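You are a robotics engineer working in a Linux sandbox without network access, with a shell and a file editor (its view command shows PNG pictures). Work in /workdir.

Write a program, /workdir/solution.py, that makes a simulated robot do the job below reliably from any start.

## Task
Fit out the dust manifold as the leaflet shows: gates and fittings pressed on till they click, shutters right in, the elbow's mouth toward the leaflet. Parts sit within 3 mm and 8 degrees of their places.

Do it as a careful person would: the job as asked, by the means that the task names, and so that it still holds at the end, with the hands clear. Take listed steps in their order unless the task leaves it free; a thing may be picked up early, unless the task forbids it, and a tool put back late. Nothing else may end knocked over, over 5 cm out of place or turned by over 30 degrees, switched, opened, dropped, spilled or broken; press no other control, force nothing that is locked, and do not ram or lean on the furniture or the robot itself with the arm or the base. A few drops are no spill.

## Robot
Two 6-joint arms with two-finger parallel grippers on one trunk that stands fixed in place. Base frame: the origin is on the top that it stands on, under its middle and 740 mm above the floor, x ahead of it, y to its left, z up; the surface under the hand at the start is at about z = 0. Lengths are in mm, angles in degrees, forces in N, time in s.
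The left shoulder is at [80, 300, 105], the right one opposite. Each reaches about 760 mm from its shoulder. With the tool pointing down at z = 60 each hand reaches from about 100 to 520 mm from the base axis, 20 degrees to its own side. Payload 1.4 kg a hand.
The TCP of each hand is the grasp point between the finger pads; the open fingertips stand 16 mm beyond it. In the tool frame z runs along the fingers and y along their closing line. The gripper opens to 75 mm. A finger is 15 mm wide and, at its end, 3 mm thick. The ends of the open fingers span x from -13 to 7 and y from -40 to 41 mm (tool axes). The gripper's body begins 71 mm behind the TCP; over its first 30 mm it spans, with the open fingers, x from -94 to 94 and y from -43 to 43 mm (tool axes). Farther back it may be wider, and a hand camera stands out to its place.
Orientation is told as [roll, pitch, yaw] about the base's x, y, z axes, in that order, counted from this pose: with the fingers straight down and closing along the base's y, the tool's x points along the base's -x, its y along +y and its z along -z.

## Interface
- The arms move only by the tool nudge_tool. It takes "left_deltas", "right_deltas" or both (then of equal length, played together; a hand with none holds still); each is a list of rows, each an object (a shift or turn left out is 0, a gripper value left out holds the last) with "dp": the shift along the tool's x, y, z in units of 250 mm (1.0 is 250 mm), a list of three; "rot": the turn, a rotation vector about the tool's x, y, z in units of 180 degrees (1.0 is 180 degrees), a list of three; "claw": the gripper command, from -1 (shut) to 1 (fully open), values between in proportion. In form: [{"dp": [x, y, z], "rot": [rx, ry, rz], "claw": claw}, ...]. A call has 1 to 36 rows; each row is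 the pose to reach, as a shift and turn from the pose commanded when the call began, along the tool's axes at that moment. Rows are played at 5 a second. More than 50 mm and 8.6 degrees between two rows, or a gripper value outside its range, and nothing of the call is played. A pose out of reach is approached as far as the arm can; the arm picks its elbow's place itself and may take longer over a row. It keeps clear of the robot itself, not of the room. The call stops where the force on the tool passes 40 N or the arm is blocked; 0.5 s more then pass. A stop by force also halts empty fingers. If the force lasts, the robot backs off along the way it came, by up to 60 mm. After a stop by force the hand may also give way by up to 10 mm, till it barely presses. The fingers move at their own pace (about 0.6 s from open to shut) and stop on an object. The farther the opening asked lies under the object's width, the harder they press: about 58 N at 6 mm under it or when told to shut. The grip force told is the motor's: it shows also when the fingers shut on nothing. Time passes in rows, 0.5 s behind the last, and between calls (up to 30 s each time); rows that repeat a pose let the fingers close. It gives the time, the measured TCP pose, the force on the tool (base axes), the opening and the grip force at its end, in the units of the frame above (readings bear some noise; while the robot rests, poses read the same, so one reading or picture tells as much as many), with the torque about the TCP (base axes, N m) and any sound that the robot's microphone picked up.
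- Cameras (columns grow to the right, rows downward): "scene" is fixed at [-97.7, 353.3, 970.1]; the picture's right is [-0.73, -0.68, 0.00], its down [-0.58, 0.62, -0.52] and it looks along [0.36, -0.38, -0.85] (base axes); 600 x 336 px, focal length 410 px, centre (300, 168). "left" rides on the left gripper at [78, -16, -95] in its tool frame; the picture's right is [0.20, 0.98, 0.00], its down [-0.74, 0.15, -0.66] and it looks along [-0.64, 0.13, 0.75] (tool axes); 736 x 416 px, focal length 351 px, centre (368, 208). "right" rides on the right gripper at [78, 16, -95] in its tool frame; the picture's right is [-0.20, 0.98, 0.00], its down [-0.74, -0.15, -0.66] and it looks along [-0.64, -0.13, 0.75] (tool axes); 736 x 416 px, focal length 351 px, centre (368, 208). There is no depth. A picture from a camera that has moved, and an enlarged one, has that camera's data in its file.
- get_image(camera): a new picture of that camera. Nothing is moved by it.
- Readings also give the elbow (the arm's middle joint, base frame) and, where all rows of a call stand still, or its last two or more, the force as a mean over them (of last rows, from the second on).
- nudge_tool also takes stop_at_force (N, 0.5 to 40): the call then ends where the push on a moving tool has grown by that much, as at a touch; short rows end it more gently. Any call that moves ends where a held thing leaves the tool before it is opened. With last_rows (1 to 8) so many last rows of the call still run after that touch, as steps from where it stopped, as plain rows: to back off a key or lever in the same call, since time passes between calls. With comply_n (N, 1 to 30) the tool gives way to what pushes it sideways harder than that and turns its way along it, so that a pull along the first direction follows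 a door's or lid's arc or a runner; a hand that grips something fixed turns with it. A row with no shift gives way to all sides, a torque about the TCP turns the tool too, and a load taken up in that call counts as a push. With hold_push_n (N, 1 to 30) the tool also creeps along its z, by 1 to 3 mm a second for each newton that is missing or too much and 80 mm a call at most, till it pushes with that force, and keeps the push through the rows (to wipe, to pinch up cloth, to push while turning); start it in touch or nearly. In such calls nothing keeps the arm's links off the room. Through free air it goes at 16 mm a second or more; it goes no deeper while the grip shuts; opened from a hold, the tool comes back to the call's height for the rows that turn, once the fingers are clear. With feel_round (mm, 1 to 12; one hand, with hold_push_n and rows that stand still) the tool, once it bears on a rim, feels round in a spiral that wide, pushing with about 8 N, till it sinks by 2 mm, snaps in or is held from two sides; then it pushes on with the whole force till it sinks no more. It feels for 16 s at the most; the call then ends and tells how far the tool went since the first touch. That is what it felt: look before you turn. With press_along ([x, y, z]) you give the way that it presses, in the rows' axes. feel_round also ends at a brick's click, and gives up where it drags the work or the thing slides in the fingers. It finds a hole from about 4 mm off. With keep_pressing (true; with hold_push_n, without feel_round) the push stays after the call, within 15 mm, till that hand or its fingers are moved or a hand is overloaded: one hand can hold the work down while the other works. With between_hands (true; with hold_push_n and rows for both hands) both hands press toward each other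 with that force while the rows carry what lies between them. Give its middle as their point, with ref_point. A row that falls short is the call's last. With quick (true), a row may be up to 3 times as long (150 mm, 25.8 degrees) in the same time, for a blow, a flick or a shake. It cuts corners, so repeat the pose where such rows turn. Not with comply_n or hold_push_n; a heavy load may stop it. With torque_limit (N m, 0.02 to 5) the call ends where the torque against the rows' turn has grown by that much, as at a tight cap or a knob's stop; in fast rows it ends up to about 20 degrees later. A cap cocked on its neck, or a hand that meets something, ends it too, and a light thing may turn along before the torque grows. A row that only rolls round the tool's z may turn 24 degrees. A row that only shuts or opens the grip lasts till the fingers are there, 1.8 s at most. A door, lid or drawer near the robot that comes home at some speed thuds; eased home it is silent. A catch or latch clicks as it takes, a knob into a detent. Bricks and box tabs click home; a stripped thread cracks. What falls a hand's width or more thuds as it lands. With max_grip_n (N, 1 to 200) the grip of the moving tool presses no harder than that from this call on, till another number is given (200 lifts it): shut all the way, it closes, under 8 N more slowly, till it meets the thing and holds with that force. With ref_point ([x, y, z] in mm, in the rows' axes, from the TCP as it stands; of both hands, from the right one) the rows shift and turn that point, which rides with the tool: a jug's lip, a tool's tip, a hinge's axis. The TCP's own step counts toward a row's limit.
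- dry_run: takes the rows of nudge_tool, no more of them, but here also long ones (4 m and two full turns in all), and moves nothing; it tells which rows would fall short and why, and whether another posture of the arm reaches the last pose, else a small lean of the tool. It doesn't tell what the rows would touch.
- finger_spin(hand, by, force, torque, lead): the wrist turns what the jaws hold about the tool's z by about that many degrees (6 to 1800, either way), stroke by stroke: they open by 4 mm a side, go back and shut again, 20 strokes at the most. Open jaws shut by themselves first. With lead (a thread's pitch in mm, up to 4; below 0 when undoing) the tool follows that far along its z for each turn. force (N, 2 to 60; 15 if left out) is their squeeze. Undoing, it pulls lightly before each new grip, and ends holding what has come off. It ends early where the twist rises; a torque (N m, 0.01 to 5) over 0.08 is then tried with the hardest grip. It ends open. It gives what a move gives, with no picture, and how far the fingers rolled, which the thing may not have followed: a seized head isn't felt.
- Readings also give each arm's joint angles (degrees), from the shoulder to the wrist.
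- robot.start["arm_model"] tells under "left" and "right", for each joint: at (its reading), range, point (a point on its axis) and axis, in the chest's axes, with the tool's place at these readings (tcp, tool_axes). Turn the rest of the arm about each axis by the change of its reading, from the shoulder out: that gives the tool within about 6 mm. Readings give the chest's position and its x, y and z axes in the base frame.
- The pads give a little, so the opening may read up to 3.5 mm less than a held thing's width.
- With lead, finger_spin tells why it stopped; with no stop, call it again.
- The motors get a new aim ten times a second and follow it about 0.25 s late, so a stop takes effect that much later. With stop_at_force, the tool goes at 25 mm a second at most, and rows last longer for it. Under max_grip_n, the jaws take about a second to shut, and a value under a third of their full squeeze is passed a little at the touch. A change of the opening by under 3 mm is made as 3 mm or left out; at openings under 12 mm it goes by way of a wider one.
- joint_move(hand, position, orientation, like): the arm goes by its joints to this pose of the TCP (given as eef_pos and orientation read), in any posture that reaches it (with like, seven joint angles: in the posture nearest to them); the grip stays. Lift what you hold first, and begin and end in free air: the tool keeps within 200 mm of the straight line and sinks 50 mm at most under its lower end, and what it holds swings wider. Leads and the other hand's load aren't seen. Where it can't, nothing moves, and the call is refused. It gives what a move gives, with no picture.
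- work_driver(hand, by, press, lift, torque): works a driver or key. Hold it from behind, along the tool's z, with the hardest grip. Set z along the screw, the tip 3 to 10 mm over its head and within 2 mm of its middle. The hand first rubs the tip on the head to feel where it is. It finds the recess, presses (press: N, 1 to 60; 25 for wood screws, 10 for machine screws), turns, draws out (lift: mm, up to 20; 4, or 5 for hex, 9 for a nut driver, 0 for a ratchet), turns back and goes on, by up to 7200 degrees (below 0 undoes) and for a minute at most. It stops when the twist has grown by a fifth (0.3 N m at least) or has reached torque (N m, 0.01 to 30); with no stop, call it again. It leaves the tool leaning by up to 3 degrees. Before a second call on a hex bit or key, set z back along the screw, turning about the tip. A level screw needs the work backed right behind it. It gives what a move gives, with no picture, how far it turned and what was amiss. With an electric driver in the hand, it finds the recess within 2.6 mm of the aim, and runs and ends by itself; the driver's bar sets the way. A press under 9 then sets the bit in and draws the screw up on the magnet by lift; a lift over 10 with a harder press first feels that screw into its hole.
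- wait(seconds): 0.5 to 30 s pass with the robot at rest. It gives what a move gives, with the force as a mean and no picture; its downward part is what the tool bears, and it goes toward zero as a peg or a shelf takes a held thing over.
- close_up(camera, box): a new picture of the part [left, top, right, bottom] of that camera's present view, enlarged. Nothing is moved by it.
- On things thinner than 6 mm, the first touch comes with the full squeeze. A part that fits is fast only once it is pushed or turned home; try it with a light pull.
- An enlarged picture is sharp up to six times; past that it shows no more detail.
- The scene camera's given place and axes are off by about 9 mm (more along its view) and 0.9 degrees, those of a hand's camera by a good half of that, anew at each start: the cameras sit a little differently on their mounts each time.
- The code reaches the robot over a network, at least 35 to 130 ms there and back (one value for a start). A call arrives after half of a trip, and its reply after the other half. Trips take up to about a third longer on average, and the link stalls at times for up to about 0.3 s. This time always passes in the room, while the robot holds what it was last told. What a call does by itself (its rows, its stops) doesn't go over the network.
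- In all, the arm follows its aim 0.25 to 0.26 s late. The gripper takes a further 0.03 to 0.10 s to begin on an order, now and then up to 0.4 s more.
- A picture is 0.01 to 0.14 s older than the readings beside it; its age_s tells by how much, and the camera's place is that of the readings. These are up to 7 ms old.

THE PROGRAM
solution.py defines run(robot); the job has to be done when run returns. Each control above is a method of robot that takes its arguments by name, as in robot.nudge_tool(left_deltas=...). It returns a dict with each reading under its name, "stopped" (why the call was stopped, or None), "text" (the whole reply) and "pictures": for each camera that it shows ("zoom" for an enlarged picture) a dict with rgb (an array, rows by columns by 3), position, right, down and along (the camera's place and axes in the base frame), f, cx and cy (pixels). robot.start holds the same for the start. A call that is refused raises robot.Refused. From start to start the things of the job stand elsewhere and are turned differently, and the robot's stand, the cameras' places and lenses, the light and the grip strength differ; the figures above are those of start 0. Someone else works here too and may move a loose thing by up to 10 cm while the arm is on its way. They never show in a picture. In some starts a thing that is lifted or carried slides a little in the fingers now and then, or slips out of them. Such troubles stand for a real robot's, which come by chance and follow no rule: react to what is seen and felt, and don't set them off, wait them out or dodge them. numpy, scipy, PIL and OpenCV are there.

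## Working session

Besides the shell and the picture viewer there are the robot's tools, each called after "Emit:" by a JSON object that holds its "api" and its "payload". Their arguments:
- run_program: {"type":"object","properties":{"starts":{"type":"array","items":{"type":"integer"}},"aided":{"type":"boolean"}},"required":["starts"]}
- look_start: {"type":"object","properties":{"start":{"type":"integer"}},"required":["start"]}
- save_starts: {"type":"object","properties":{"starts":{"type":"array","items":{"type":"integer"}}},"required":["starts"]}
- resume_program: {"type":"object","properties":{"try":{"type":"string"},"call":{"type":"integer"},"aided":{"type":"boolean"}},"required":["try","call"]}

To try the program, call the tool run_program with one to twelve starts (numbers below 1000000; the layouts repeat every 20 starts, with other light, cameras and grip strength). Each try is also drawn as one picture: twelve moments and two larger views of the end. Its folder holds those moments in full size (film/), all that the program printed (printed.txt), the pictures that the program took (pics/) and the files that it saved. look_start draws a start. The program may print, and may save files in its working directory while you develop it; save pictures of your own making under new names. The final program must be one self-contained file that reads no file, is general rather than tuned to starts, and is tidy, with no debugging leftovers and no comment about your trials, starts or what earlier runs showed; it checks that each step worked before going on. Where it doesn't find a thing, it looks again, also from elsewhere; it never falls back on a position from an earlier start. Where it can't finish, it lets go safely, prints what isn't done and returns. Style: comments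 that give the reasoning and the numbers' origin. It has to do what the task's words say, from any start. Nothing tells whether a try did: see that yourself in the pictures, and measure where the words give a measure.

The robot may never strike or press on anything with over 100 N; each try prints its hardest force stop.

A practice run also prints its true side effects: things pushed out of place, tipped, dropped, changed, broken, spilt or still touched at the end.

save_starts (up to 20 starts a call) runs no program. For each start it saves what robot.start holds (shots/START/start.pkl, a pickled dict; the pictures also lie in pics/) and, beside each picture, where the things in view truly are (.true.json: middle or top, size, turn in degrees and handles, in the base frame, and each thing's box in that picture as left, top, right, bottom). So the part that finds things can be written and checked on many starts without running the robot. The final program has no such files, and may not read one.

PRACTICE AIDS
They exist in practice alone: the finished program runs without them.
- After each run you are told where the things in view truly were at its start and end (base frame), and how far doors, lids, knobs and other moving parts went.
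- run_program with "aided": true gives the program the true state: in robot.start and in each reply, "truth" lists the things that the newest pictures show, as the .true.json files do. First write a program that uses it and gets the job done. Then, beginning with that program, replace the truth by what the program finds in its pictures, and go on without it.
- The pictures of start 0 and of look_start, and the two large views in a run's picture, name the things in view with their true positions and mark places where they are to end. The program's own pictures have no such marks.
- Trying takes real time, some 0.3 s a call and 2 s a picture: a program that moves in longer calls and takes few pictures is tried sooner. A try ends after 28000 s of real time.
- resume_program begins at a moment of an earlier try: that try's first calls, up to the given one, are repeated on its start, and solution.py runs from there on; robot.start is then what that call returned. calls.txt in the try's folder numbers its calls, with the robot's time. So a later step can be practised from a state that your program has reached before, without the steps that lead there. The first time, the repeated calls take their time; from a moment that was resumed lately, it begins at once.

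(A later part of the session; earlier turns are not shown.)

```bash
cd /workdir && cat s/85_work.py s/90_run.py
```

```text
# ---------------------------------------------------------------------------------------------
# Taking parts, putting them down, and fitting them.

PUSHES = (12, 19, 25, 31, 36, 41)               # N; a push fit takes up to 25, and the joints' friction some 10 more
SLIDES = (1.5, 3, 4.5)                          # N; a shutter runs lightly, and a harder push levers its gate off
# Between the pads a part can slide along the tool's x and z and turn about its y; little else.
GRIP_DOUBT = (2.5, 1, 2.5, 1.5, 3, 1.5)
GRIP_SHIFTS = lattice(range(-10, 11), 0, range(-5, 15))
GRIP_TURNS = shift(0, 0, 8) @ ry(np.arange(-42, 43, 2)) @ shift(0, 0, -8)
SEAT_DOUBT, SEAT_SHIFTS = (3, 3, 3, 0.3, 0.3, 1), lattice(*[np.arange(-9, 9.1, 1.2)] * 3)


class Worker(Planner):
    def __init__(self, arms, parts):
        super().__init__(arms, parts)
        self.collar = Mesh(collar_skin())

    def reach(self, arm, tool):
        q = joint_angles(arm.side, tool)
        if arm.margin(q) < 0 or self.gaps(arm, q, hand_balls(arm), self.solids(arm))[0] < -1 or not self.go(arm, q):
            raise Setback(f'the {arm.name} arm finds no way')

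    def refind(self, arm, part, doubt):
        """Fit a loose part anew from close by. The arm may be a centimetre off there, and the part may have been moved."""
        view, mesh, guesses = arm.look(), part.kind.mesh, [part.pose]
        for _, colour, fit in self.sight_parts(arm, view):
            step = between(part.pose, fit.pose, mesh.middle)[:3]
            if colour == part.colour and norm(step) < 25:
                turned = lookalike(part.kind, fit.pose, part.pose, 25, 30) is None
                guesses.append(fit.pose if turned else shift(*step) @ part.pose)
        fits = [best_fit(view, mesh, guess, (doubt, doubt, doubt, 1.5, 1.5, doubt), (doubt / 2,) + FINE) for guess in guesses]
        fits.append(close_fit(view, mesh, part.pose, (3, 3, 3, 1.5, 1.5, 3), (), lattice(*[np.linspace(-2, 2, 21) * doubt] * 3)))
        fit = max(fits, key=lambda f: f.support)
        dbg(f'[{view.n}] refind {part}', between(part.pose, fit.pose, part.kind.mesh.middle), f'{fit.outline:.2f} {fit.score:.2f} {fit.count}', [round(f.support) for f in fits])
        show(view, 'refind', [(part.kind.mesh, fit.pose)])
        if fit.quality < POOR or not is_alike(part.kind, fit.pose, part.pose, 40, 30):
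            part.forget()
            self.notice(arm, view)
            raise Setback(f'the {part} is not where it was')
        part.pose = fit.pose

    def grasp(self, move):
        arm, part = move.arm, move.part
        self.go_home(arm.partner)
        arm.set_opening(opening_for(move.width))
        self.reach(arm, part.pose @ move.grip @ shift(0, 0, -BACK))
        self.refind(arm, part, 8)
        arm.way_out = -BACK * arm.tool[:3, 2]
        arm.glide(part.pose @ move.grip @ shift(0, 0, -14), pace=5)
        self.refind(arm, part, 3)
        tool = part.pose @ move.grip
        if arm.settle(tool, -12 * tool[:3, 2], 1.6, tries=3) > 8:
            raise Setback(f'the fingers do not get round the {part}')
        arm.part, arm.grip, arm.way_out = part, inv(arm.tool) @ part.pose, HOVER * UP
        arm.squeeze(GENTLE)
        dbg('  width', arm.opening, move.width, 'grip off', between(arm.grip, inv(move.grip), part.kind.mesh.middle))
        if not -5 < arm.opening - move.width < 3:
            self.let_go(arm, max(move.width, arm.opening))
            part.forget()
            raise Setback(f'the fingers missed the {part}')
        arm.grip = shift(0, -apply(arm.grip, apply(move.grip, (0, 0, 8)))[1], 0) @ arm.grip

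    def lift(self, arm):
        arm.glide(shift(0, 0, HOVER) @ arm.tool, learn=False)
        arm.way_out, arm.part.doubts = None, 0
        self.measure_grip(arm)

    def measure_grip(self, arm, view=None, others=()):
        """Find the held part's pose in the hand, for it may have slid. The fit is made in the tool's frame."""
        mesh, tool = arm.part.kind.mesh, arm.tool
        if arm.opening < EMPTY:
            raise Setback(f'the {arm.part} has slipped out of the fingers')
        view = copy.copy(view or arm.look(apply(tool @ arm.grip, mesh.middle), 60))
        view.pose = arm.mount
        fit = close_fit(view, mesh, arm.grip, GRIP_DOUBT, [(m, inv(tool) @ pose) for m, pose in others], GRIP_SHIFTS, GRIP_TURNS)
        dbg(f'[{view.n}] in hand', between(arm.grip, fit.pose, mesh.middle), f'{fit.outline:.2f} {fit.score:.2f} {fit.count} {fit.support:.0f}', arm.opening)
        show(view, 'hand', [(mesh, tool @ fit.pose)] + list(others))
        if fit.quality < POOR:
            raise Setback(f'the {arm.part} cannot be made out in the hand')
        arm.grip = fit.pose

    def let_go(self, arm, width):
        arm.relax()
        arm.set_opening(opening_for(width))
        arm.part, arm.way_out = None, -BACK * arm.tool[:3, 2]
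        self.withdraw(arm)

    def withdraw(self, arm):
        """Take the way out; where that leaves the arm's reach or meets something, go part of it and rise."""
        hand, solids = gripper_balls(arm.side, arm.opening), self.solids(arm, self.parts)
        least = min(self.gaps(arm, arm.q, hand, solids)[0], 3) - 1
        for share, rise in ((1, 0), (0.7, 0), (0.7, 20), (0.4, 0), (0.4, 30), (0, 40), (0, 20)):
            steps = np.outer((0.25, 0.5, 0.75, 1), share * arm.way_out + rise * UP)
            qs = joint_angles(arm.side, shift(*steps.T) @ arm.tool)
            if arm.margin(qs).min() > -1 and self.gaps(arm, qs, hand, solids).min() > least:
                arm.follow(list(qs), pace=15, learn=False)
                break
        arm.way_out = None

    def put_down(self, arm, release, target):
        """Lower the held part by feel till the table takes it, for the table's height is known only to a centimetre."""
        part = arm.part
        self.reach(arm, shift(0, 0, HOVER) @ release @ inv(arm.grip))
        tool, arm.way_out = release @ inv(arm.grip), HOVER * UP
        arm.glide(shift(0, 0, 14) @ tool, pace=5)
        for height in (4, -3, -9, -15, -21):
            arm.glide(shift(0, 0, height) @ tool, pace=3, learn=False)
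            if arm.tool[2, 3] - tool[2, 3] > height + 4.5:
                break
        dbg('  put down', height, between(tool, arm.tool), 'lag', arm.lag, arm.force)
        part.pose = shift(*(arm.tool - tool)[:3, 3]) @ target
        self.let_go(arm, arm.opening)
        self.refind(arm, part, 8)

    def set_aside(self, move):
        arm = move.arm
        self.reach(arm, shift(0, 0, HOVER) @ move.release @ inv(arm.grip))
        self.measure_grip(arm)
        if self.strain(arm, move.release @ inv(arm.grip)) > self.strain(arm, move.release @ move.grip) + 3:
            raise Setback(f'the {move.part} has slid too far in the fingers')
        turned_over = move.part.pose[2, :3] @ move.target[2, :3] < 0.9
        self.put_down(arm, move.release, move.target)
        if turned_over:
            move.part.doubt_facing()

    def rake(self, part):
        """Drag a part into the open, for it lies too tight or too askew to be taken."""
        part.doubts = 0
        arm, tools = self.stroke_for(part)
        dbg('== rake', part, arm.name, euler(part.pose), euler(tools[1]), euler(tools[-1]))
        self.go_home(arm.partner)
        arm.set_opening(FORK)
        self.reach(arm, tools[0])
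        arm.way_out = 50 * UP
        for tool in tools[[1, -1]]:
            arm.glide(tool, pace=4, learn=False)
            dbg('  raked', between(tool, arm.tool), arm.force)
        arm.relax()
        self.withdraw(arm)
        part.pose = shift(*(0.6 * (tools[-1] - tools[1])[:3, 3])) @ part.pose
        part.forget()

    def sight_joint(self, move, seat, spot):
        """Measure the held part and its seat in one picture of a spot in the seat's frame. Gives the seat's pose."""
        arm, part, gate = move.arm, move.part, self.gate_at(move.port)
        mesh, host = (self.collar, port(move.port)) if part is gate else (gate.kind.mesh, gate.seat)
        inside = inv(self.manifold @ host) @ move.target
        view, host = arm.look(apply(seat, spot), 60), seat @ inv(inside)
        self.measure_grip(arm, view, [(mesh, host)])
        fit = close_fit(view, mesh, host, SEAT_DOUBT, [(part.kind.mesh, arm.tool @ arm.grip)], SEAT_SHIFTS)
        dbg(f'[{view.n}] host', between(host, fit.pose), f'{fit.outline:.2f} {fit.score:.2f} {fit.count}')
        show(view, 'joint', [(mesh, fit.pose), (part.kind.mesh, arm.tool @ arm.grip)])
        if fit.quality < POOR or norm(between(fit.pose @ inside, move.target)[:3]) > 16:
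            raise Setback(f'the seat of the {part} cannot be made out')
        dbg('   part from seat', euler(inv(fit.pose @ inside) @ arm.tool @ arm.grip))
        return fit.pose @ inside

    def lead_in(self, move, out, depth, tip, enough, beyond, force):
        """Start the held part into its seat, by enough mm at least. Gives the seat's pose.

        In the part's frame, it comes from the side out, and its tip has to go in by depth. It is
        sent beyond mm past the mouth; if it sticks there, it is swayed under that light force.
        """
        arm, seat, spot = move.arm, move.target, np.add(tip, (depth + 8) * out)

        def tool(short):
            return seat @ shift(*(short * out)) @ inv(arm.grip)

        def off():
            return between(np.eye(4), inv(seat) @ arm.tool @ arm.grip, tip)

        def entered():
            dbg('  entered', off(), 'F', arm.force, 'lag', arm.lag)
            return off()[:3] @ out < depth - enough and norm(np.cross(off()[:3], out)) < 4.5

        self.reach(arm, tool(depth + 20))
        seat = self.sight_joint(move, seat, spot)
        # Pads that are over 7 mm beside the line of the push cock the part.
        beside = norm(np.cross(between(move.grip, inv(arm.grip), (0, 0, 8))[:3], out))
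        if beside > 7 or self.room_for(arm, tool(0), move.width, (depth + 15) * seat[:3, :3] @ out, self.at_port(move.port)) < 0:
            raise Setback(f'the {move.part} has slid too far in the fingers')
        arm.glide(tool(depth + 10), pace=3)
        arm.squeeze(FIRM)
        for _ in range(7):
            back = 12 * seat[:3, :3] @ out
            arm.settle(tool(depth + 4.5), back, 0.9, apply(arm.grip, tip))
            seat = self.sight_joint(move, seat, spot)
            if norm(np.cross(off()[:3], out)) < 1.6 and norm(off()[3:]) < 3.5:
                arm.way_out = (depth + 12) * unit(back)
                arm.run_up(tool(depth), back, beyond)
                if not entered():
                    arm.press(tool(depth - 6), -force * unit(back), sway=1.5)
                if entered():
                    return seat
        raise Setback(f'the {move.part} does not go into its seat')

    def press_on(self, move):
        arm, part = move.arm, move.part
        depth = GATE_BODY[0] if part.kind.name == 'gate' else GATE_TOP - GATE_BODY[1]
        seat = self.lead_in(move, UP, depth, (0, 0, 0), enough=5, beyond=14, force=5)
        for force in PUSHES:
            arm.press(seat @ inv(arm.grip), -force * UP)
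            dbg('  pressed', force, euler(inv(seat) @ arm.tool @ arm.grip), 'F', arm.force, 'lag', arm.lag, arm.sounds)
            if 'snap' in arm.sounds:
                return
            if force > PUSHES[0] and (inv(seat) @ arm.tool @ arm.grip)[2, 3] > 8:
                break
        arm.relax()
        if 'snap' not in arm.sounds:
            raise Setback(f'the {part} did not click')

    def press_again(self, arm):
        """Press on a part that has sprung loose in its seat. It may be the one under it that has, so all pushes are made."""
        arm.squeeze(FIRM)
        tool = arm.tool
        for force in PUSHES[:-1]:
            arm.press(shift(0, 0, -4) @ tool, -force * UP)
            dbg('  pressed again', force, between(tool, arm.tool), 'F', arm.force, arm.sounds)

    def slide(self, arm, tool, way):
        """Push a shutter along its way till the tool is at this pose. Tells by how many mm it stays short.

        The command never runs far ahead, so that the push stays light; where the tip catches, it is swayed free.
        """
        stalls = 0
        for _ in range(14):
            stage = max(0, between(arm.tool, tool)[:3] @ way - (5 if stalls else 16))
            arm.press(shift(*(-stage * way)) @ tool, SLIDES[max(stalls - 1, 0)] * way, sway=1.2 * bool(stalls))
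            short = between(arm.tool, tool)[:3] @ way
            dbg('  pushed', round(stage), stalls, between(tool, arm.tool), 'F', arm.force, 'lag', arm.lag, arm.sounds)
            stalls = stalls + 1 if short - stage > 4 else 0
            if short < 4 or stalls > len(SLIDES):
                break
        return short

    def slide_in(self, move):
        """Once it is half in, a shutter stays when it is let go, and can be pushed the rest of its way."""
        seat = self.lead_in(move, np.array([-1.0, 0, 0]), SHUTTER_WAY, (76, 0, 2), enough=8, beyond=9, force=2.5)
        if self.slide(move.arm, seat @ inv(move.arm.grip), seat[:3, 0]) > 35:
            raise Setback('a shutter jams')

    def carry_out(self, move):
        arm, part = move.arm, move.part
        dbg(f'== {move.part} {move.arm.name} lean {move.part.kind.lean[move.choice % len(move.part.kind.grip)]} width {move.width} to', move.port, euler(move.target), 'from', euler(part.pose))
        self.grasp(move)
        arm.sounds = ''
        if move.port and is_alike(part.kind, part.pose, move.target, 14, 10):
            self.press_again(arm)
        else:
            self.lift(arm)
            if move.port is None:
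                return self.set_aside(move)
            self.slide_in(move) if part.kind.name == 'shutter' else self.press_on(move)
        part.move, part.seat = move, self.seat_for(part, move.port)
        self.let_go(arm, move.width)

    def heed_pop(self, arm):
        """A pop tells that something has come off at the port next to the hand. The topmost part there counts as loose again."""
        if arm.heard_pop_at is not None:
            colour = min(PORTS, key=lambda colour: norm((self.manifold @ port(colour))[:3, 3] - arm.heard_pop_at))
            arm.heard_pop_at = None
            for part in [part for part in self.at_port(colour) if part.kind.name != 'shutter'][-1:]:
                print(f'The {part} has come off.')
                part.pose, part.seat = self.pose_of(part), None

    def review(self, shutter):
        """Look down on a shutter in its gate. Tells by how many mm it is short of right in."""
        gate, seat = self.gate_at(shutter.port), self.pose_of(shutter)
        handle, there = apply(seat, (12, 0, 12)), self.at_port(shutter.port)
        eye = handle + (-90, 0, 190)
        arm = self.visit(handle, [gate, shutter], lambda eyes: 1 - norm(eyes - eye) / 400, (170, 330), 85, 45)
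        if arm is None:
            raise Setback('no way is found to look at the shutters')
        view = arm.look(handle + (10, 0, 0), 62)
        others = [(part.kind.mesh, self.pose_of(part)) for part in there if part is not gate]
        host = close_fit(view, gate.kind.mesh, self.pose_of(gate), SEAT_DOUBT, others, SEAT_SHIFTS)
        seat, others = host.pose @ SHUTTER_IN, [(gate.kind.mesh, host.pose)]
        fit = close_fit(view, shutter.kind.mesh, seat, (3, 0.5, 0.3, 0.3, 0.3, 0.7), others, np.outer(np.arange(-45, 1), seat[:3, 0]))
        dbg(f'[{view.n}] review', shutter.port, between(self.pose_of(gate), host.pose), f'{host.quality:.2f}', euler(inv(seat) @ fit.pose), f'{fit.quality:.2f}')
        show(view, 'review', [(gate.kind.mesh, host.pose), (shutter.kind.mesh, fit.pose)])
        if min(host.quality, fit.quality) < POOR:
            raise Setback(f'the shutter in the {gate} cannot be made out')
        return -(inv(seat) @ fit.pose)[0, 3]

    def push_home(self, shutter, short):
        """Push a shutter in with the shut fingers, held as for gripping it but behind its handle."""
        arm, seat = shutter.move.arm, self.pose_of(shutter)
        behind, touching = (seat @ shift(-back, 0, 0) @ shutter.move.grip for back in (short + 28, 14))
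        self.go_home(arm.partner)
        arm.set_opening(SHUT)
        self.reach(arm, shift(0, 0, 25) @ behind)
        arm.way_out = -25 * seat[:3, 0] + 15 * UP
        arm.glide(behind, pace=5)
        self.slide(arm, touching, seat[:3, 0])
        arm.press(touching, SLIDES[1] * seat[:3, 0])
        arm.relax()
        self.withdraw(arm)

    def recover(self, arm):
        """Get an arm free, empty and under exact command, wherever a setback left it."""
        if arm.aim is not None and arm.way_out is not None:
            arm.relax()
            self.withdraw(arm)
        for attempt in range(6):
            if arm.aim is None:
                # Toward home lies away from the joints' stops, the trunk and the other arm.
                homeward = unit(jacobian(arm.side, arm.q, arm.tool[:3, 3])[:3] @ (home(arm) - arm.q))
                astray = 20 * UP + (15 + 5 * attempt) * homeward + self.random.normal(0, 3 * attempt, 3)
                arm.shove(astray if arm.way_out is None else arm.way_out)
                arm.way_out = None
            if not arm.adrift or arm.anchor(arm.q) or arm.aim is not None:
                break
        else:
            raise Setback(f'the {arm.name} arm is stuck')
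        part = arm.part
        if part is None:
            return
        arm.squeeze(GENTLE)
        if arm.opening < EMPTY:
            part.pose, arm.part = arm.tool @ arm.grip, None
            part.forget()
        else:
            place = self.parking_place(arm)
            self.put_down(arm, place, place)


# ---------------------------------------------------------------------------------------------
# The job.

MOST_STEPS, MOST_SETBACKS = 120, 30     # it takes some 35 steps; the rest is room for setbacks
MOST_DOUBTS = 4                         # a fall, or a part that someone has moved, accounts for up to three
RIGHT_IN = 1.5                          # mm that a shutter may seem short: half of what the task allows


def advance(worker, todo):
    """Take one step toward fitting these parts: find what is missing, then look for a gate's slot or make the cheapest move."""
    missing = [part for part in worker.loose() if part.pose is None]
    if missing:
        worker.search(missing)
        for part in missing:
            part.upset |= part.pose is None
    known = [part for part in todo if part.pose is not None]
    for part in known:
        if part.doubts >= MOST_DOUBTS:
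            return worker.rake(part)
        if not part.facing_known:
            return worker.inspect(part)
    move = min(filter(None, map(worker.plan, known)), key=lambda move: move.cost, default=None)
    if move is None:
        for part in known:
            part.forget()
        raise Setback('no way is found to take the ' + ' or the '.join(map(str, todo)))
    try:
        worker.carry_out(move)
    except Setback:
        move.part.failed.append(move.choice)
        raise


def work(worker, stages, unchecked):
    """Do the stages in their order. unchecked lists the shutters to look at before the last stage, and again after it."""
    setbacks = 0
    for _ in range(MOST_STEPS):
        try:
            for arm in worker.arms:
                worker.recover(arm)
                worker.heed_pop(arm)
            checkpoint(worker, 'step')
            gates, shutters, fittings = ([part for part in stage if not part.fitted] for stage in stages)
            if worker.leaflet is ANY_LEAFLET:
                worker.calibrate()
            elif gates or shutters or (fittings and len(unchecked) <= len(PORTS)):
                advance(worker, gates or shutters or fittings)
            elif unchecked:
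                shutter = next(part for part in stages[1] if part.port == unchecked[0])
                short = worker.review(shutter)
                if short > RIGHT_IN:
                    worker.push_home(shutter, short)
                else:
                    unchecked.pop(0)
            else:
                return
        except Setback as setback:
            print(f'Setback: {setback}.')
            dbg(f'[{worker.arms[0].robot.n}] SETBACK', setback)
            setbacks += 1
            if setbacks > MOST_SETBACKS:
                raise Hopeless('there were too many setbacks')


def stand_down(worker):
    """Put down whatever is held, and take both hands clear of the work."""
    for arm in worker.arms:
        for _ in range(3):
            try:
                worker.recover(arm)
                worker.go_home(arm)
                break
            except Setback as setback:
                print(f'Setback: {setback}.')


def run(robot):
    arms, stages = [Arm(robot, name) for name in ('left', 'right')], make_stages(make_kinds())
    worker, unchecked = Worker(arms, sum(stages, [])), list(PORTS * 2)
    try:
        for arm in arms:
            arm.wake(home(arm))
        work(worker, stages, unchecked)
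    except (Hopeless, Setback) as trouble:
        print(f'Giving up: {trouble}.')
    stand_down(worker)
    loose = [str(part) for part in worker.parts if not part.fitted]
    undone = [f'{loose.count(name)} {name} not fitted' for name in dict.fromkeys(loose)]
    undone += [f'the shutter at the {colour} port was not seen to be right in' for colour in PORTS if colour in unchecked]
    print('Not done: ' + '; '.join(undone) + '.' if undone else 'The manifold is fitted out.')
```

```bash
cd /workdir && cat s/60_table.py s/70_scout.py
```

```text
# ---------------------------------------------------------------------------------------------
# What stands on the table, and ways for the arms past it.

HOME = np.array([25.0, -15, 85, 75, 0, 0])      # high and drawn in, the hand over the table's near corner
TRUNK = [drum(60, 0, 80), box(-260, 30, -35, 35, 0, 800), box(-260, 30, -60, 60, 150, 800)]
MANIFOLD = [box(-42, 42, -185, 185, 0, DECK), box(-58.4, 58.4, -185, 185, 0, 10), box(-26, 26, -230, -185, 0, DECK)]
LEAFLET = [box(-3, 150, -214, 214, -80, 310)]
ANY_LEAFLET = placed(shift(72, 0, 0) @ ry(30), [box(0, 130, -285, 285, -60, 335)])      # until it is found
# Round the manifold's part of the bench: the wall, and other people's work to the right and to the left.
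SURROUNDINGS = [box(300, 400, -1200, 1200, 0, 900), box(-240, 110, -1200, -495, 0, 22), box(-330, 300, -1200, -665, 0, 300),
                box(-330, 300, 630, 1200, 0, 30), box(-330, 300, 820, 1200, 0, 300)]
UNSEEN = [box(430, 900, -520, 400, 0, 290), box(0, 900, -700, 700, 0, 70)]         # until the manifold is found
CRUISE, BERTH = 65.0, 18.0                      # least height and clearance on the way from place to place
LADEN = 25.0                                    # least height with a load, which may slip out and should not fall far


class Part:
    """A part of the job. Loose, it has a pose, or None while that isn't known; fitted, it has a seat on the manifold."""

    def __init__(self, kind, colour, ports):
        self.kind, self.colour, self.ports = kind, colour, ports        # the ports that it may go to
        self.move = self.seat = self.pose = self.last_place = None      # the move is the one that fitted it
        self.failed = []                                                # grips that didn't come off
        self.upset = False                                              # whether it may have fallen over
        self.doubts = 0                                                 # how often its pose was given up since it was last held
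        self.forget()

    @property
    def fitted(self):
        return self.seat is not None

    @property
    def port(self):
        return self.move.port if self.fitted else None

    def forget(self):
        if self.pose is not None:
            self.last_place, self.upset, self.doubts = apply(self.pose, self.kind.mesh.middle), True, self.doubts + 1
        self.pose, self.merit = None, 0.0           # the merit tells how well the pictures bear out the pose
        self.doubt_facing()

    def doubt_facing(self):
        """Of parts as they were laid out only a gate needs a close look, for its slot."""
        self.facing_known = len(self.kind.lookalikes) == 1 or not (self.upset or self.kind.name == 'gate')

    def __str__(self):
        return f'{self.colour} {self.kind.name}'


class Table:
    def __init__(self, arms, calibration, parts):
        self.arms, self.calibration, self.parts = arms, calibration, parts
        self.leaflet, self.random = ANY_LEAFLET, np.random.default_rng(0)
        arms[0].partner, arms[1].partner = arms[::-1]

    @property
    def manifold(self):
        return self.calibration.manifold

    def pose_of(self, part):
        return self.manifold @ part.seat if part.fitted else part.pose

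    def at_port(self, colour):
        return [part for part in self.parts if part.port == colour]

    def loose(self):
        return [part for part in self.parts if not part.fitted and all(arm.part is not part for arm in self.arms)]

    def standing(self, without=()):
        there = [part for part in self.parts if part.fitted] + [part for part in self.loose() if part.pose is not None]
        return [part for part in there if part not in without]

    def fixtures(self):
        if not self.calibration.sightings:
            return TRUNK + UNSEEN
        collars = [solid for colour in PORTS for solid in placed(port(colour), [drum(24.7, 0, RING)])]
        return TRUNK + placed(self.manifold, MANIFOLD + collars + self.leaflet + SURROUNDINGS)

    def part_solids(self, without=()):
        return [solid for part in self.standing(without) for solid in placed(self.pose_of(part), part.kind.solids)]

    def solids(self, arm, without=(), parked=False):
        """All that this arm could meet; parked tells that the other arm will have gone home by then."""
        other = arm.partner
        near, far = arm_solids(other.side, home(other) if parked else other.q)
        return self.fixtures() + near + far + self.part_solids(without)

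    def gaps(self, arm, qs, hand, solids, floor=0.0):
        """At each of these joint angles, how far the arm and the balls on its hand stay from everything."""
        qs = np.atleast_2d(qs)
        balls = np.concatenate([carried(tool_pose(arm.side, qs), hand), arm_balls(arm.side, qs)], axis=1)
        # The robot keeps the hand off its own arm by the readings, so there has to be room by those too.
        own = [min(clearance(arm_solids(arm.side, each)[0], carried(tool_pose(arm.side, each), hand)).min() for each in (q, q - arm.offset))
               for q in qs]
        balls[..., 3] += max(0, 24 - 8 * self.calibration.count(arm))       # uncalibrated, it may be centimetres off
        return np.min([clearance(solids, balls).min(1), (balls[..., 2] - balls[..., 3]).min(1) - floor, own], axis=0)

    def route(self, arm, goal, berth):
        """Joint angles to pass on the way to goal: up, across and down again. None if there is no way."""
        hand, solids, start = hand_balls(arm), self.solids(arm), arm.q

        def clear(a, b, least=berth, floor=CRUISE - BERTH if arm.part is None else LADEN - berth):
            return self.gaps(arm, spaced(arm.side, a, b, 14), hand, solids, floor).min() >= least

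        def ways_up(q):
            # Turning the shoulder alone lifts the hand nearly straight, and never runs the wrist into its stop.
            least = min(self.gaps(arm, q, hand, solids)[0], 8) - 1.5
            radius = max(norm(tool_pose(arm.side, q)[:2, 3] - (60, 300 * arm.side)), 200)
            ups = [q - (0, np.degrees(rise / radius), 0, 0, 0, 0) for rise in (0, 35, 70, 110, 170)]
            others = [q + self.random.normal((0, -6, -10, 0, 0, 0), (6, 8, 10, 12, 8, 8)) for _ in range(30)]
            usable = (up for up in ups + others if arm.margin(up) > -2 and clear(up, up) and clear(q, up, least, 0))
            return list(itertools.islice(usable, 5))

        def height(route):
            qs = np.concatenate([np.linspace(a, b, 5) for a, b in zip(route, route[1:])])
            lowest = carried(tool_pose(arm.side, qs), hand)[..., 2].min(1)
            return (lowest.max() + lowest.mean()) / 2 + 15 * len(route)

        if norm(between(arm.tool, tool_pose(arm.side, goal))[:3]) < 60 and np.abs(goal - start).max() < 25:
            if clear(start, goal, min(self.gaps(arm, [start, goal], hand, solids).min(), 8) - 1.5, 0):
                return [goal]
        leaving, arriving = ways_up(start), ways_up(goal)
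        pairs = sorted(itertools.product(range(len(leaving)), range(len(arriving))), key=sum)
        routes = [[leaving[i], arriving[j]] for i, j in pairs]
        # Detours lead round the front of things at the same height, or anywhere higher up.
        for a, b in routes[:6] * 8:
            aside = shift(*self.random.normal((-70, 0, 10), (50, 70, 15)))
            routes.append([a, joint_angles(arm.side, aside @ tool_pose(arm.side, (a + b) / 2)), b])
        for a, b in routes[:len(pairs)] * 3:
            routes.append([a, (a + b) / 2 + self.random.normal((0, -15, -5, 0, 0, 0), (15, 15, 20, 20, 20, 20)), b])
        routes = [route for route in routes if len(route) == 2 or arm.margin(route[1]) > 3]
        for route in routes if arm.part is None else sorted(routes, key=height):
            if all(clear(a, b) for a, b in zip(route, route[1:])):
                return route + [goal]
        return None

    def go(self, arm, goal):
        """Move there if there is a way; the narrower, the slower. The arm halts at bends, for its lag would cut them."""
        for berth in (BERTH, BERTH / 2):
            route = self.route(arm, goal, berth)
            for q in route or []:
                if norm((q - arm.q) * LEVER) > 4:
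                    arm.follow([q], 30 * berth / BERTH, learn=False)
            if route:
                return True
        return False

    def lookouts(self, arm, targets, distances, steepest=90, flattest=45, count=2500):
        """Joint angles, drawn at random, that turn the camera to one of the targets from a safe place."""
        def draw(low, high):
            return self.random.uniform(low, high, count)
        at = targets[self.random.integers(len(targets), size=count)]
        # The gripper fills the picture's lower middle, so the target is put 12 degrees over the centre.
        camera = (shift(*at.T) @ rz(draw(-180, 180)) @ ry(90 - draw(flattest, steepest)) @ rx(180) @ rz(draw(-180, 180))
                  @ shift(0, 0, -draw(*distances)) @ rx(-12))
        tools = camera @ inv(arm.mount)
        qs = joint_angles(arm.side, tools)
        inside = (np.abs(tools[:, 1, 3]) < 580) & (tools[:, 0, 3] > 90) & (tools[:, 2, 3] > CRUISE + 25)
        # The robot halts an arm that nears the other's shoulder, or is nearly stretched or folded.
        apart = norm(tools[:, :2, 3] - (60, -300 * arm.side)) > 260
        return qs[inside & apart & (arm.margin(qs) > 4) & (np.abs(qs[:, 4]) < 60) & (np.abs(qs[:, 2] - 88) < 50)]

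    def in_sight(self, arm, qs, points, reach=0.0, solids=None):
        """Which points the camera would show from each of qs, with reach mm of the table round them."""
        cameras = tool_pose(arm.side, qs) @ arm.mount
        lens, seen = arm.lens_now(), True
        for step in [(0, 0, 0)] + [(reach, 0, 0), (-reach, 0, 0), (0, reach, 0), (0, -reach, 0)] * (reach > 0):
            c = apply(inv(cameras), points + step)
            seen = seen & (c[..., 2] > 60) & lens.shows(lens.pixels(c))
        if solids is not None:
            for row, q, camera in zip(seen, qs, cameras):
                row[row] = ~screened(solids + arm_solids(arm.side, q)[0], camera[:3, 3], points[row])
        return seen


def home(arm):
    return HOME * (arm.side, 1, 1, 1, 1, 1)


def hand_balls(arm):
    balls = gripper_balls(arm.side, arm.opening)
    return balls if arm.part is None else np.r_[balls, carried(arm.grip, arm.part.kind.balls)]


# ---------------------------------------------------------------------------------------------
# Looking round: first for the manifold, which also calibrates the arms, then for the parts.

LEAST_MERIT, SURE_MERIT = 0.4, 0.62     # wood and shadows reach about 0.4, parts in plain view 0.6 to 1.2


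def grid(x0, x1, y0, y1, step, z=0.0):
    return lattice(np.arange(x0, x1 + 1, step), np.arange(y0, y1 + 1, step), z)


class Scout(Table):
    def __init__(self, arms, parts):
        super().__init__(arms, Calibration(arms), parts)
        self.mesh, self.sightings = manifold_mesh(), []

    def go_home(self, arm):
        if norm((arm.q - home(arm)) * LEVER) > 40 and not self.go(arm, home(arm)):
            raise Setback(f'the {arm.name} arm finds no way home')

    def go_to_best(self, arm, qs, merits):
        """Move to the best of these joint angles that is clear of everything and has a way to it."""
        self.go_home(arm.partner)
        hand, solids = hand_balls(arm), self.solids(arm)
        order = [i for i in np.argsort(-merits)[:60] if merits[i] > 0]
        roomy = (qs[i] for i in order if self.gaps(arm, qs[i], hand, solids, CRUISE - BERTH)[0] > BERTH + 12)
        return any(self.go(arm, q) for q in itertools.islice(roomy, 6))

    def calibrate(self):
        """Show the manifold to each camera from several postures, as unlike each other as can be."""
        places = grid(380, 470, -300, 150, 45)          # where it may stand: ahead, within both arms' reach
        rows = (places[:, None] + COLLARS).reshape(-1, 3)
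        untried = np.ones(len(places))
        for arm in self.arms * 6:
            qs = self.lookouts(arm, places, (360, 520), flattest=40)
            whole = self.covers(arm, qs, rows, farthest=580).reshape(len(qs), -1, 4).all(2)
            if self.go_to_best(arm, qs, whole @ untried) and self.sight_manifold(arm):
                break
            untried[self.covers(arm, arm.q[None], rows, farthest=580).reshape(-1, 4).all(1)] *= 0.1
        else:
            raise Hopeless('the manifold was not found')
        for arm in self.arms:
            tried = [s[1] for s in self.calibration.sightings if self.arms[s[0]] is arm] or [home(arm)]
            while self.calibration.count(arm) < 5 and len(tried) < 12:
                collars = apply(self.manifold, COLLARS)
                # An arm that cannot get near the manifold looks from farther off.
                farthest = 440 + 40 * (len(tried) - self.calibration.count(arm))
                qs = self.lookouts(arm, collars[1:3], (230, farthest), flattest=38, count=8000)
                qs = qs[self.in_sight(arm, qs, collars, 45, placed(self.manifold, self.leaflet)).all(1)]
                unlike = norm((qs[:, None] - np.array(tried)) * (1, 1, 1, 1, 1, 0.5)).min(1)
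                far = norm((tool_pose(arm.side, qs) @ arm.mount)[:, :3, 3] - collars.mean(0))
                if self.go_to_best(arm, qs, unlike / far):
                    self.sight_manifold(arm)
                tried.append(arm.q)
            if self.calibration.count(arm) < 3:
                raise Hopeless(f'the {arm.name} camera could not be calibrated')
        self.leaflet = placed(find_leaflet(self.sightings), LEAFLET)

    def sight_manifold(self, arm):
        fit = find_manifold(arm.look(), self.mesh)
        if fit and fit.score > 0.33:
            self.calibration.add(arm, fit)
            self.sightings.append(fit)
            return True
        return False

    def search(self, parts):
        """Look over the table for these parts, first where they were last, till they are found or all has been seen."""
        cells = apply(self.manifold, grid(-480, 240, -480, 560, 40, 15.0))
        cells = cells[clearance(self.fixed_ground(), np.c_[cells, np.zeros(len(cells))]) > 20]
        worth = np.ones(len(cells))
        for part in parts:
            if part.last_place is not None:
                worth += 40 * np.exp(-(norm((cells - part.last_place)[:, :2]) / 110) ** 2)
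        for _ in range(16):
            if all(part.merit > SURE_MERIT for part in parts) or worth.sum() < 4:
                break
            offers = []
            for arm in self.arms:
                qs = self.lookouts(arm, cells[self.random.choice(len(cells), 300, p=worth / worth.sum())], (280, 430), flattest=55)
                qs = qs[np.argsort(-(self.covers(arm, qs, cells) @ worth))[:60]]
                merits = self.covers(arm, qs, cells, self.solids(arm, self.loose(), parked=True)) @ worth
                offers.append((merits.max(initial=0) * (1 if norm(arm.q - home(arm)) < 10 else 1.5), arm, qs, merits))
            _, arm, qs, merits = max(offers, key=lambda offer: offer[0])
            if self.go_to_best(arm, qs, merits):
                self.notice(arm, arm.look())
                shown = self.covers(arm, arm.q[None], cells, self.solids(arm, self.loose()))[0]
                worth[shown] = np.maximum(worth[shown] / 5 - 1, 0)

    def fixed_ground(self):
        feet = [solid for arm in self.arms for solid in arm_solids(arm.side, home(arm))[0][:2]]
        return self.fixtures() + feet

    def covers(self, arm, qs, cells, solids=None, farthest=520):
        """Which cells the camera would show whole, from near enough and steeply enough to tell the parts."""
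        sight = (tool_pose(arm.side, qs) @ arm.mount)[:, None, :3, 3] - cells
        return self.in_sight(arm, qs, cells, 40, solids) & (norm(sight) < farthest) & (sight[..., 2] > 0.6 * norm(sight))

    def sight_parts(self, arm, view):
        """The loose parts that a picture shows, as (kind, colour, fit), the surest first."""
        loose, eye = self.loose(), view.pose[:3, 3]
        uv = np.dstack(np.meshgrid(*(np.arange(2.0, size, 4) for size in view.size)))
        ground = view.on_level(uv.reshape(-1, 2), 10).reshape(uv.shape[:2] + (3,))
        free = view.shows(uv) & (norm(ground - eye) < 640) & (eye[2] > 0.3 * norm(ground - eye))
        free[free] = ~screened(self.solids(arm, loose) + arm_solids(arm.side, arm.q)[0], eye, ground[free])
        if free.sum() < 400:
            return []
        tints, found = Tints(view, uv[free]), []
        free = cv2.resize(free.astype(np.uint8), view.size.tolist(), interpolation=cv2.INTER_NEAREST) & (view.blind == 0)
        for colour, kind in {part.colour: part.kind for part in loose}.items():
            evidence = (2 * tints.masks[colour].astype(np.float32) - 1) * free
            for seed in seeds(view, evidence > 0):
                fit = identify(view, tints, evidence, seed, kind, colour, kind.laid_out)
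                if kind.upsets and any(part.upset for part in loose if part.colour == colour):
                    fallen = identify(view, tints, evidence, seed, kind, colour, kind.upsets)
                    fit = fallen if fallen and (not fit or fallen.merit > 1.17 * fit.merit) else fit
                if fit and fit.merit > LEAST_MERIT:
                    found.append((kind, colour, fit))
        kept = []
        for kind, colour, fit in sorted(found, key=lambda sight: -sight[2].merit):
            if all(norm(apply(fit.pose, kind.mesh.middle) - apply(f.pose, k.mesh.middle)) > 38 for k, _, f in kept):
                kept.append((kind, colour, fit))
        return kept

    def notice(self, arm, view):
        """Bring the loose parts' poses up to date with a picture. Tells which parts it showed."""
        seen, strangers = [], []
        for kind, colour, fit in self.sight_parts(arm, view):
            same = [part for part in self.loose() if part.colour == colour and part not in seen and part.pose is not None
                    and norm(between(part.pose, fit.pose, kind.mesh.middle)[:3]) < 30]
            if same:
                self.revise(same[0], fit)
                seen.append(same[0])
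            else:
                strangers.append((colour, fit))
        for part in self.standing(seen):
            middle = apply(self.pose_of(part), part.kind.mesh.middle)
            if not part.fitted and self.covers(arm, arm.q[None], middle[None], self.solids(arm, [part]))[0, 0]:
                part.merit /= 2
                if part.merit < 0.25:
                    part.forget()
        for colour, fit in strangers:
            part = min((part for part in self.loose() if part.colour == colour and part not in seen),
                       key=lambda part: part.merit, default=None)
            if part and fit.merit > part.merit:
                part.forget()
                self.revise(part, fit)
                seen.append(part)
        return seen

    def revise(self, part, fit):
        """Take over a new fit of a part, unless it is a poor one that disagrees with a better."""
        alike = None if part.pose is None else lookalike(part.kind, fit.pose, part.pose, 15, 15)
        if alike is not None:
            part.pose, part.merit = alike if part.facing_known else fit.pose, max(part.merit, fit.merit)
        elif fit.merit > min(part.merit, SURE_MERIT):
            part.forget()
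            part.pose, part.merit = fit.pose, fit.merit

    def visit(self, point, without, merit, *ranges):
        """Bring whichever camera can get the better view to look at a point; merit rates the camera's places. Gives the arm."""
        offers = []
        for arm in self.arms:
            qs = self.lookouts(arm, point[None], *ranges, count=6000)
            qs = qs[self.in_sight(arm, qs, point[None], 45, self.solids(arm, without, parked=True))[:, 0]]
            merits = merit((tool_pose(arm.side, qs) @ arm.mount)[:, :3, 3])
            offers.append((merits.max(initial=0) + 0.1 * (norm(arm.q - home(arm)) > 10), arm, qs, merits))
        return next((arm for _, arm, qs, merits in sorted(offers, key=lambda offer: -offer[0]) if self.go_to_best(arm, qs, merits)), None)

    def inspect(self, part):
        """Look low and close at a gate's sides, or at a round part's ends, till it shows which way round it lies."""
        middle = part.kind.mesh.middle
        for quarter in (0, 0, 90, 0, 90):
            def squarely(eyes):
                eyes = apply(inv(part.pose @ rz(quarter)), eyes) - middle
                return np.abs(unit(eyes)[:, 2 * part.kind.is_round]) - norm(eyes) / 1000
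            arm = self.visit(apply(part.pose, middle), [part], squarely, (170, 420), 55, 22)
            if arm:
                self.notice(arm, arm.look())
                if part.pose is None:
                    raise Setback(f'the {part} is not where it was')
                self.find_facing(part, arm.look(apply(part.pose, middle), 50))
            if part.facing_known:
                return
        part.forget()
        raise Setback(f'it cannot be made out which way round the {part} lies')

    def find_facing(self, part, view):
        """Choose among a part's lookalikes. A gate's slot is in one of its two shorter sides; the other is plain."""
        poses = [pose for pose in part.pose @ part.kind.lookalikes if part.upset or pose[2, 2] > 0]
        fits = [best_fit(view, part.kind.mesh, pose, (4, 4, 3, 2, 2, 5), (2, 1.3, 0.9, 0.6, 0.4), hops=1) for pose in poses]
        fit = max(fits, key=lambda f: f.support)
        dbg('slot', part, np.int_([f.support for f in fits]), f'{fit.quality:.2f}', view.n)
        show(view, 'facing', [(part.kind.mesh, fit.pose)])
        if fit.quality < POOR:
            return
        if part.kind.is_round:
            part.pose, part.facing_known = fit.pose, True
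            return
        pose = fit.pose @ rz(180 * (apply(inv(fit.pose), view.pose[:3, 3])[0] > 0))
        lines = slot_lines(view, pose)
        if lines is not None:
            part.pose, part.facing_known = pose if lines > 0.11 else pose @ rz(180), True
```

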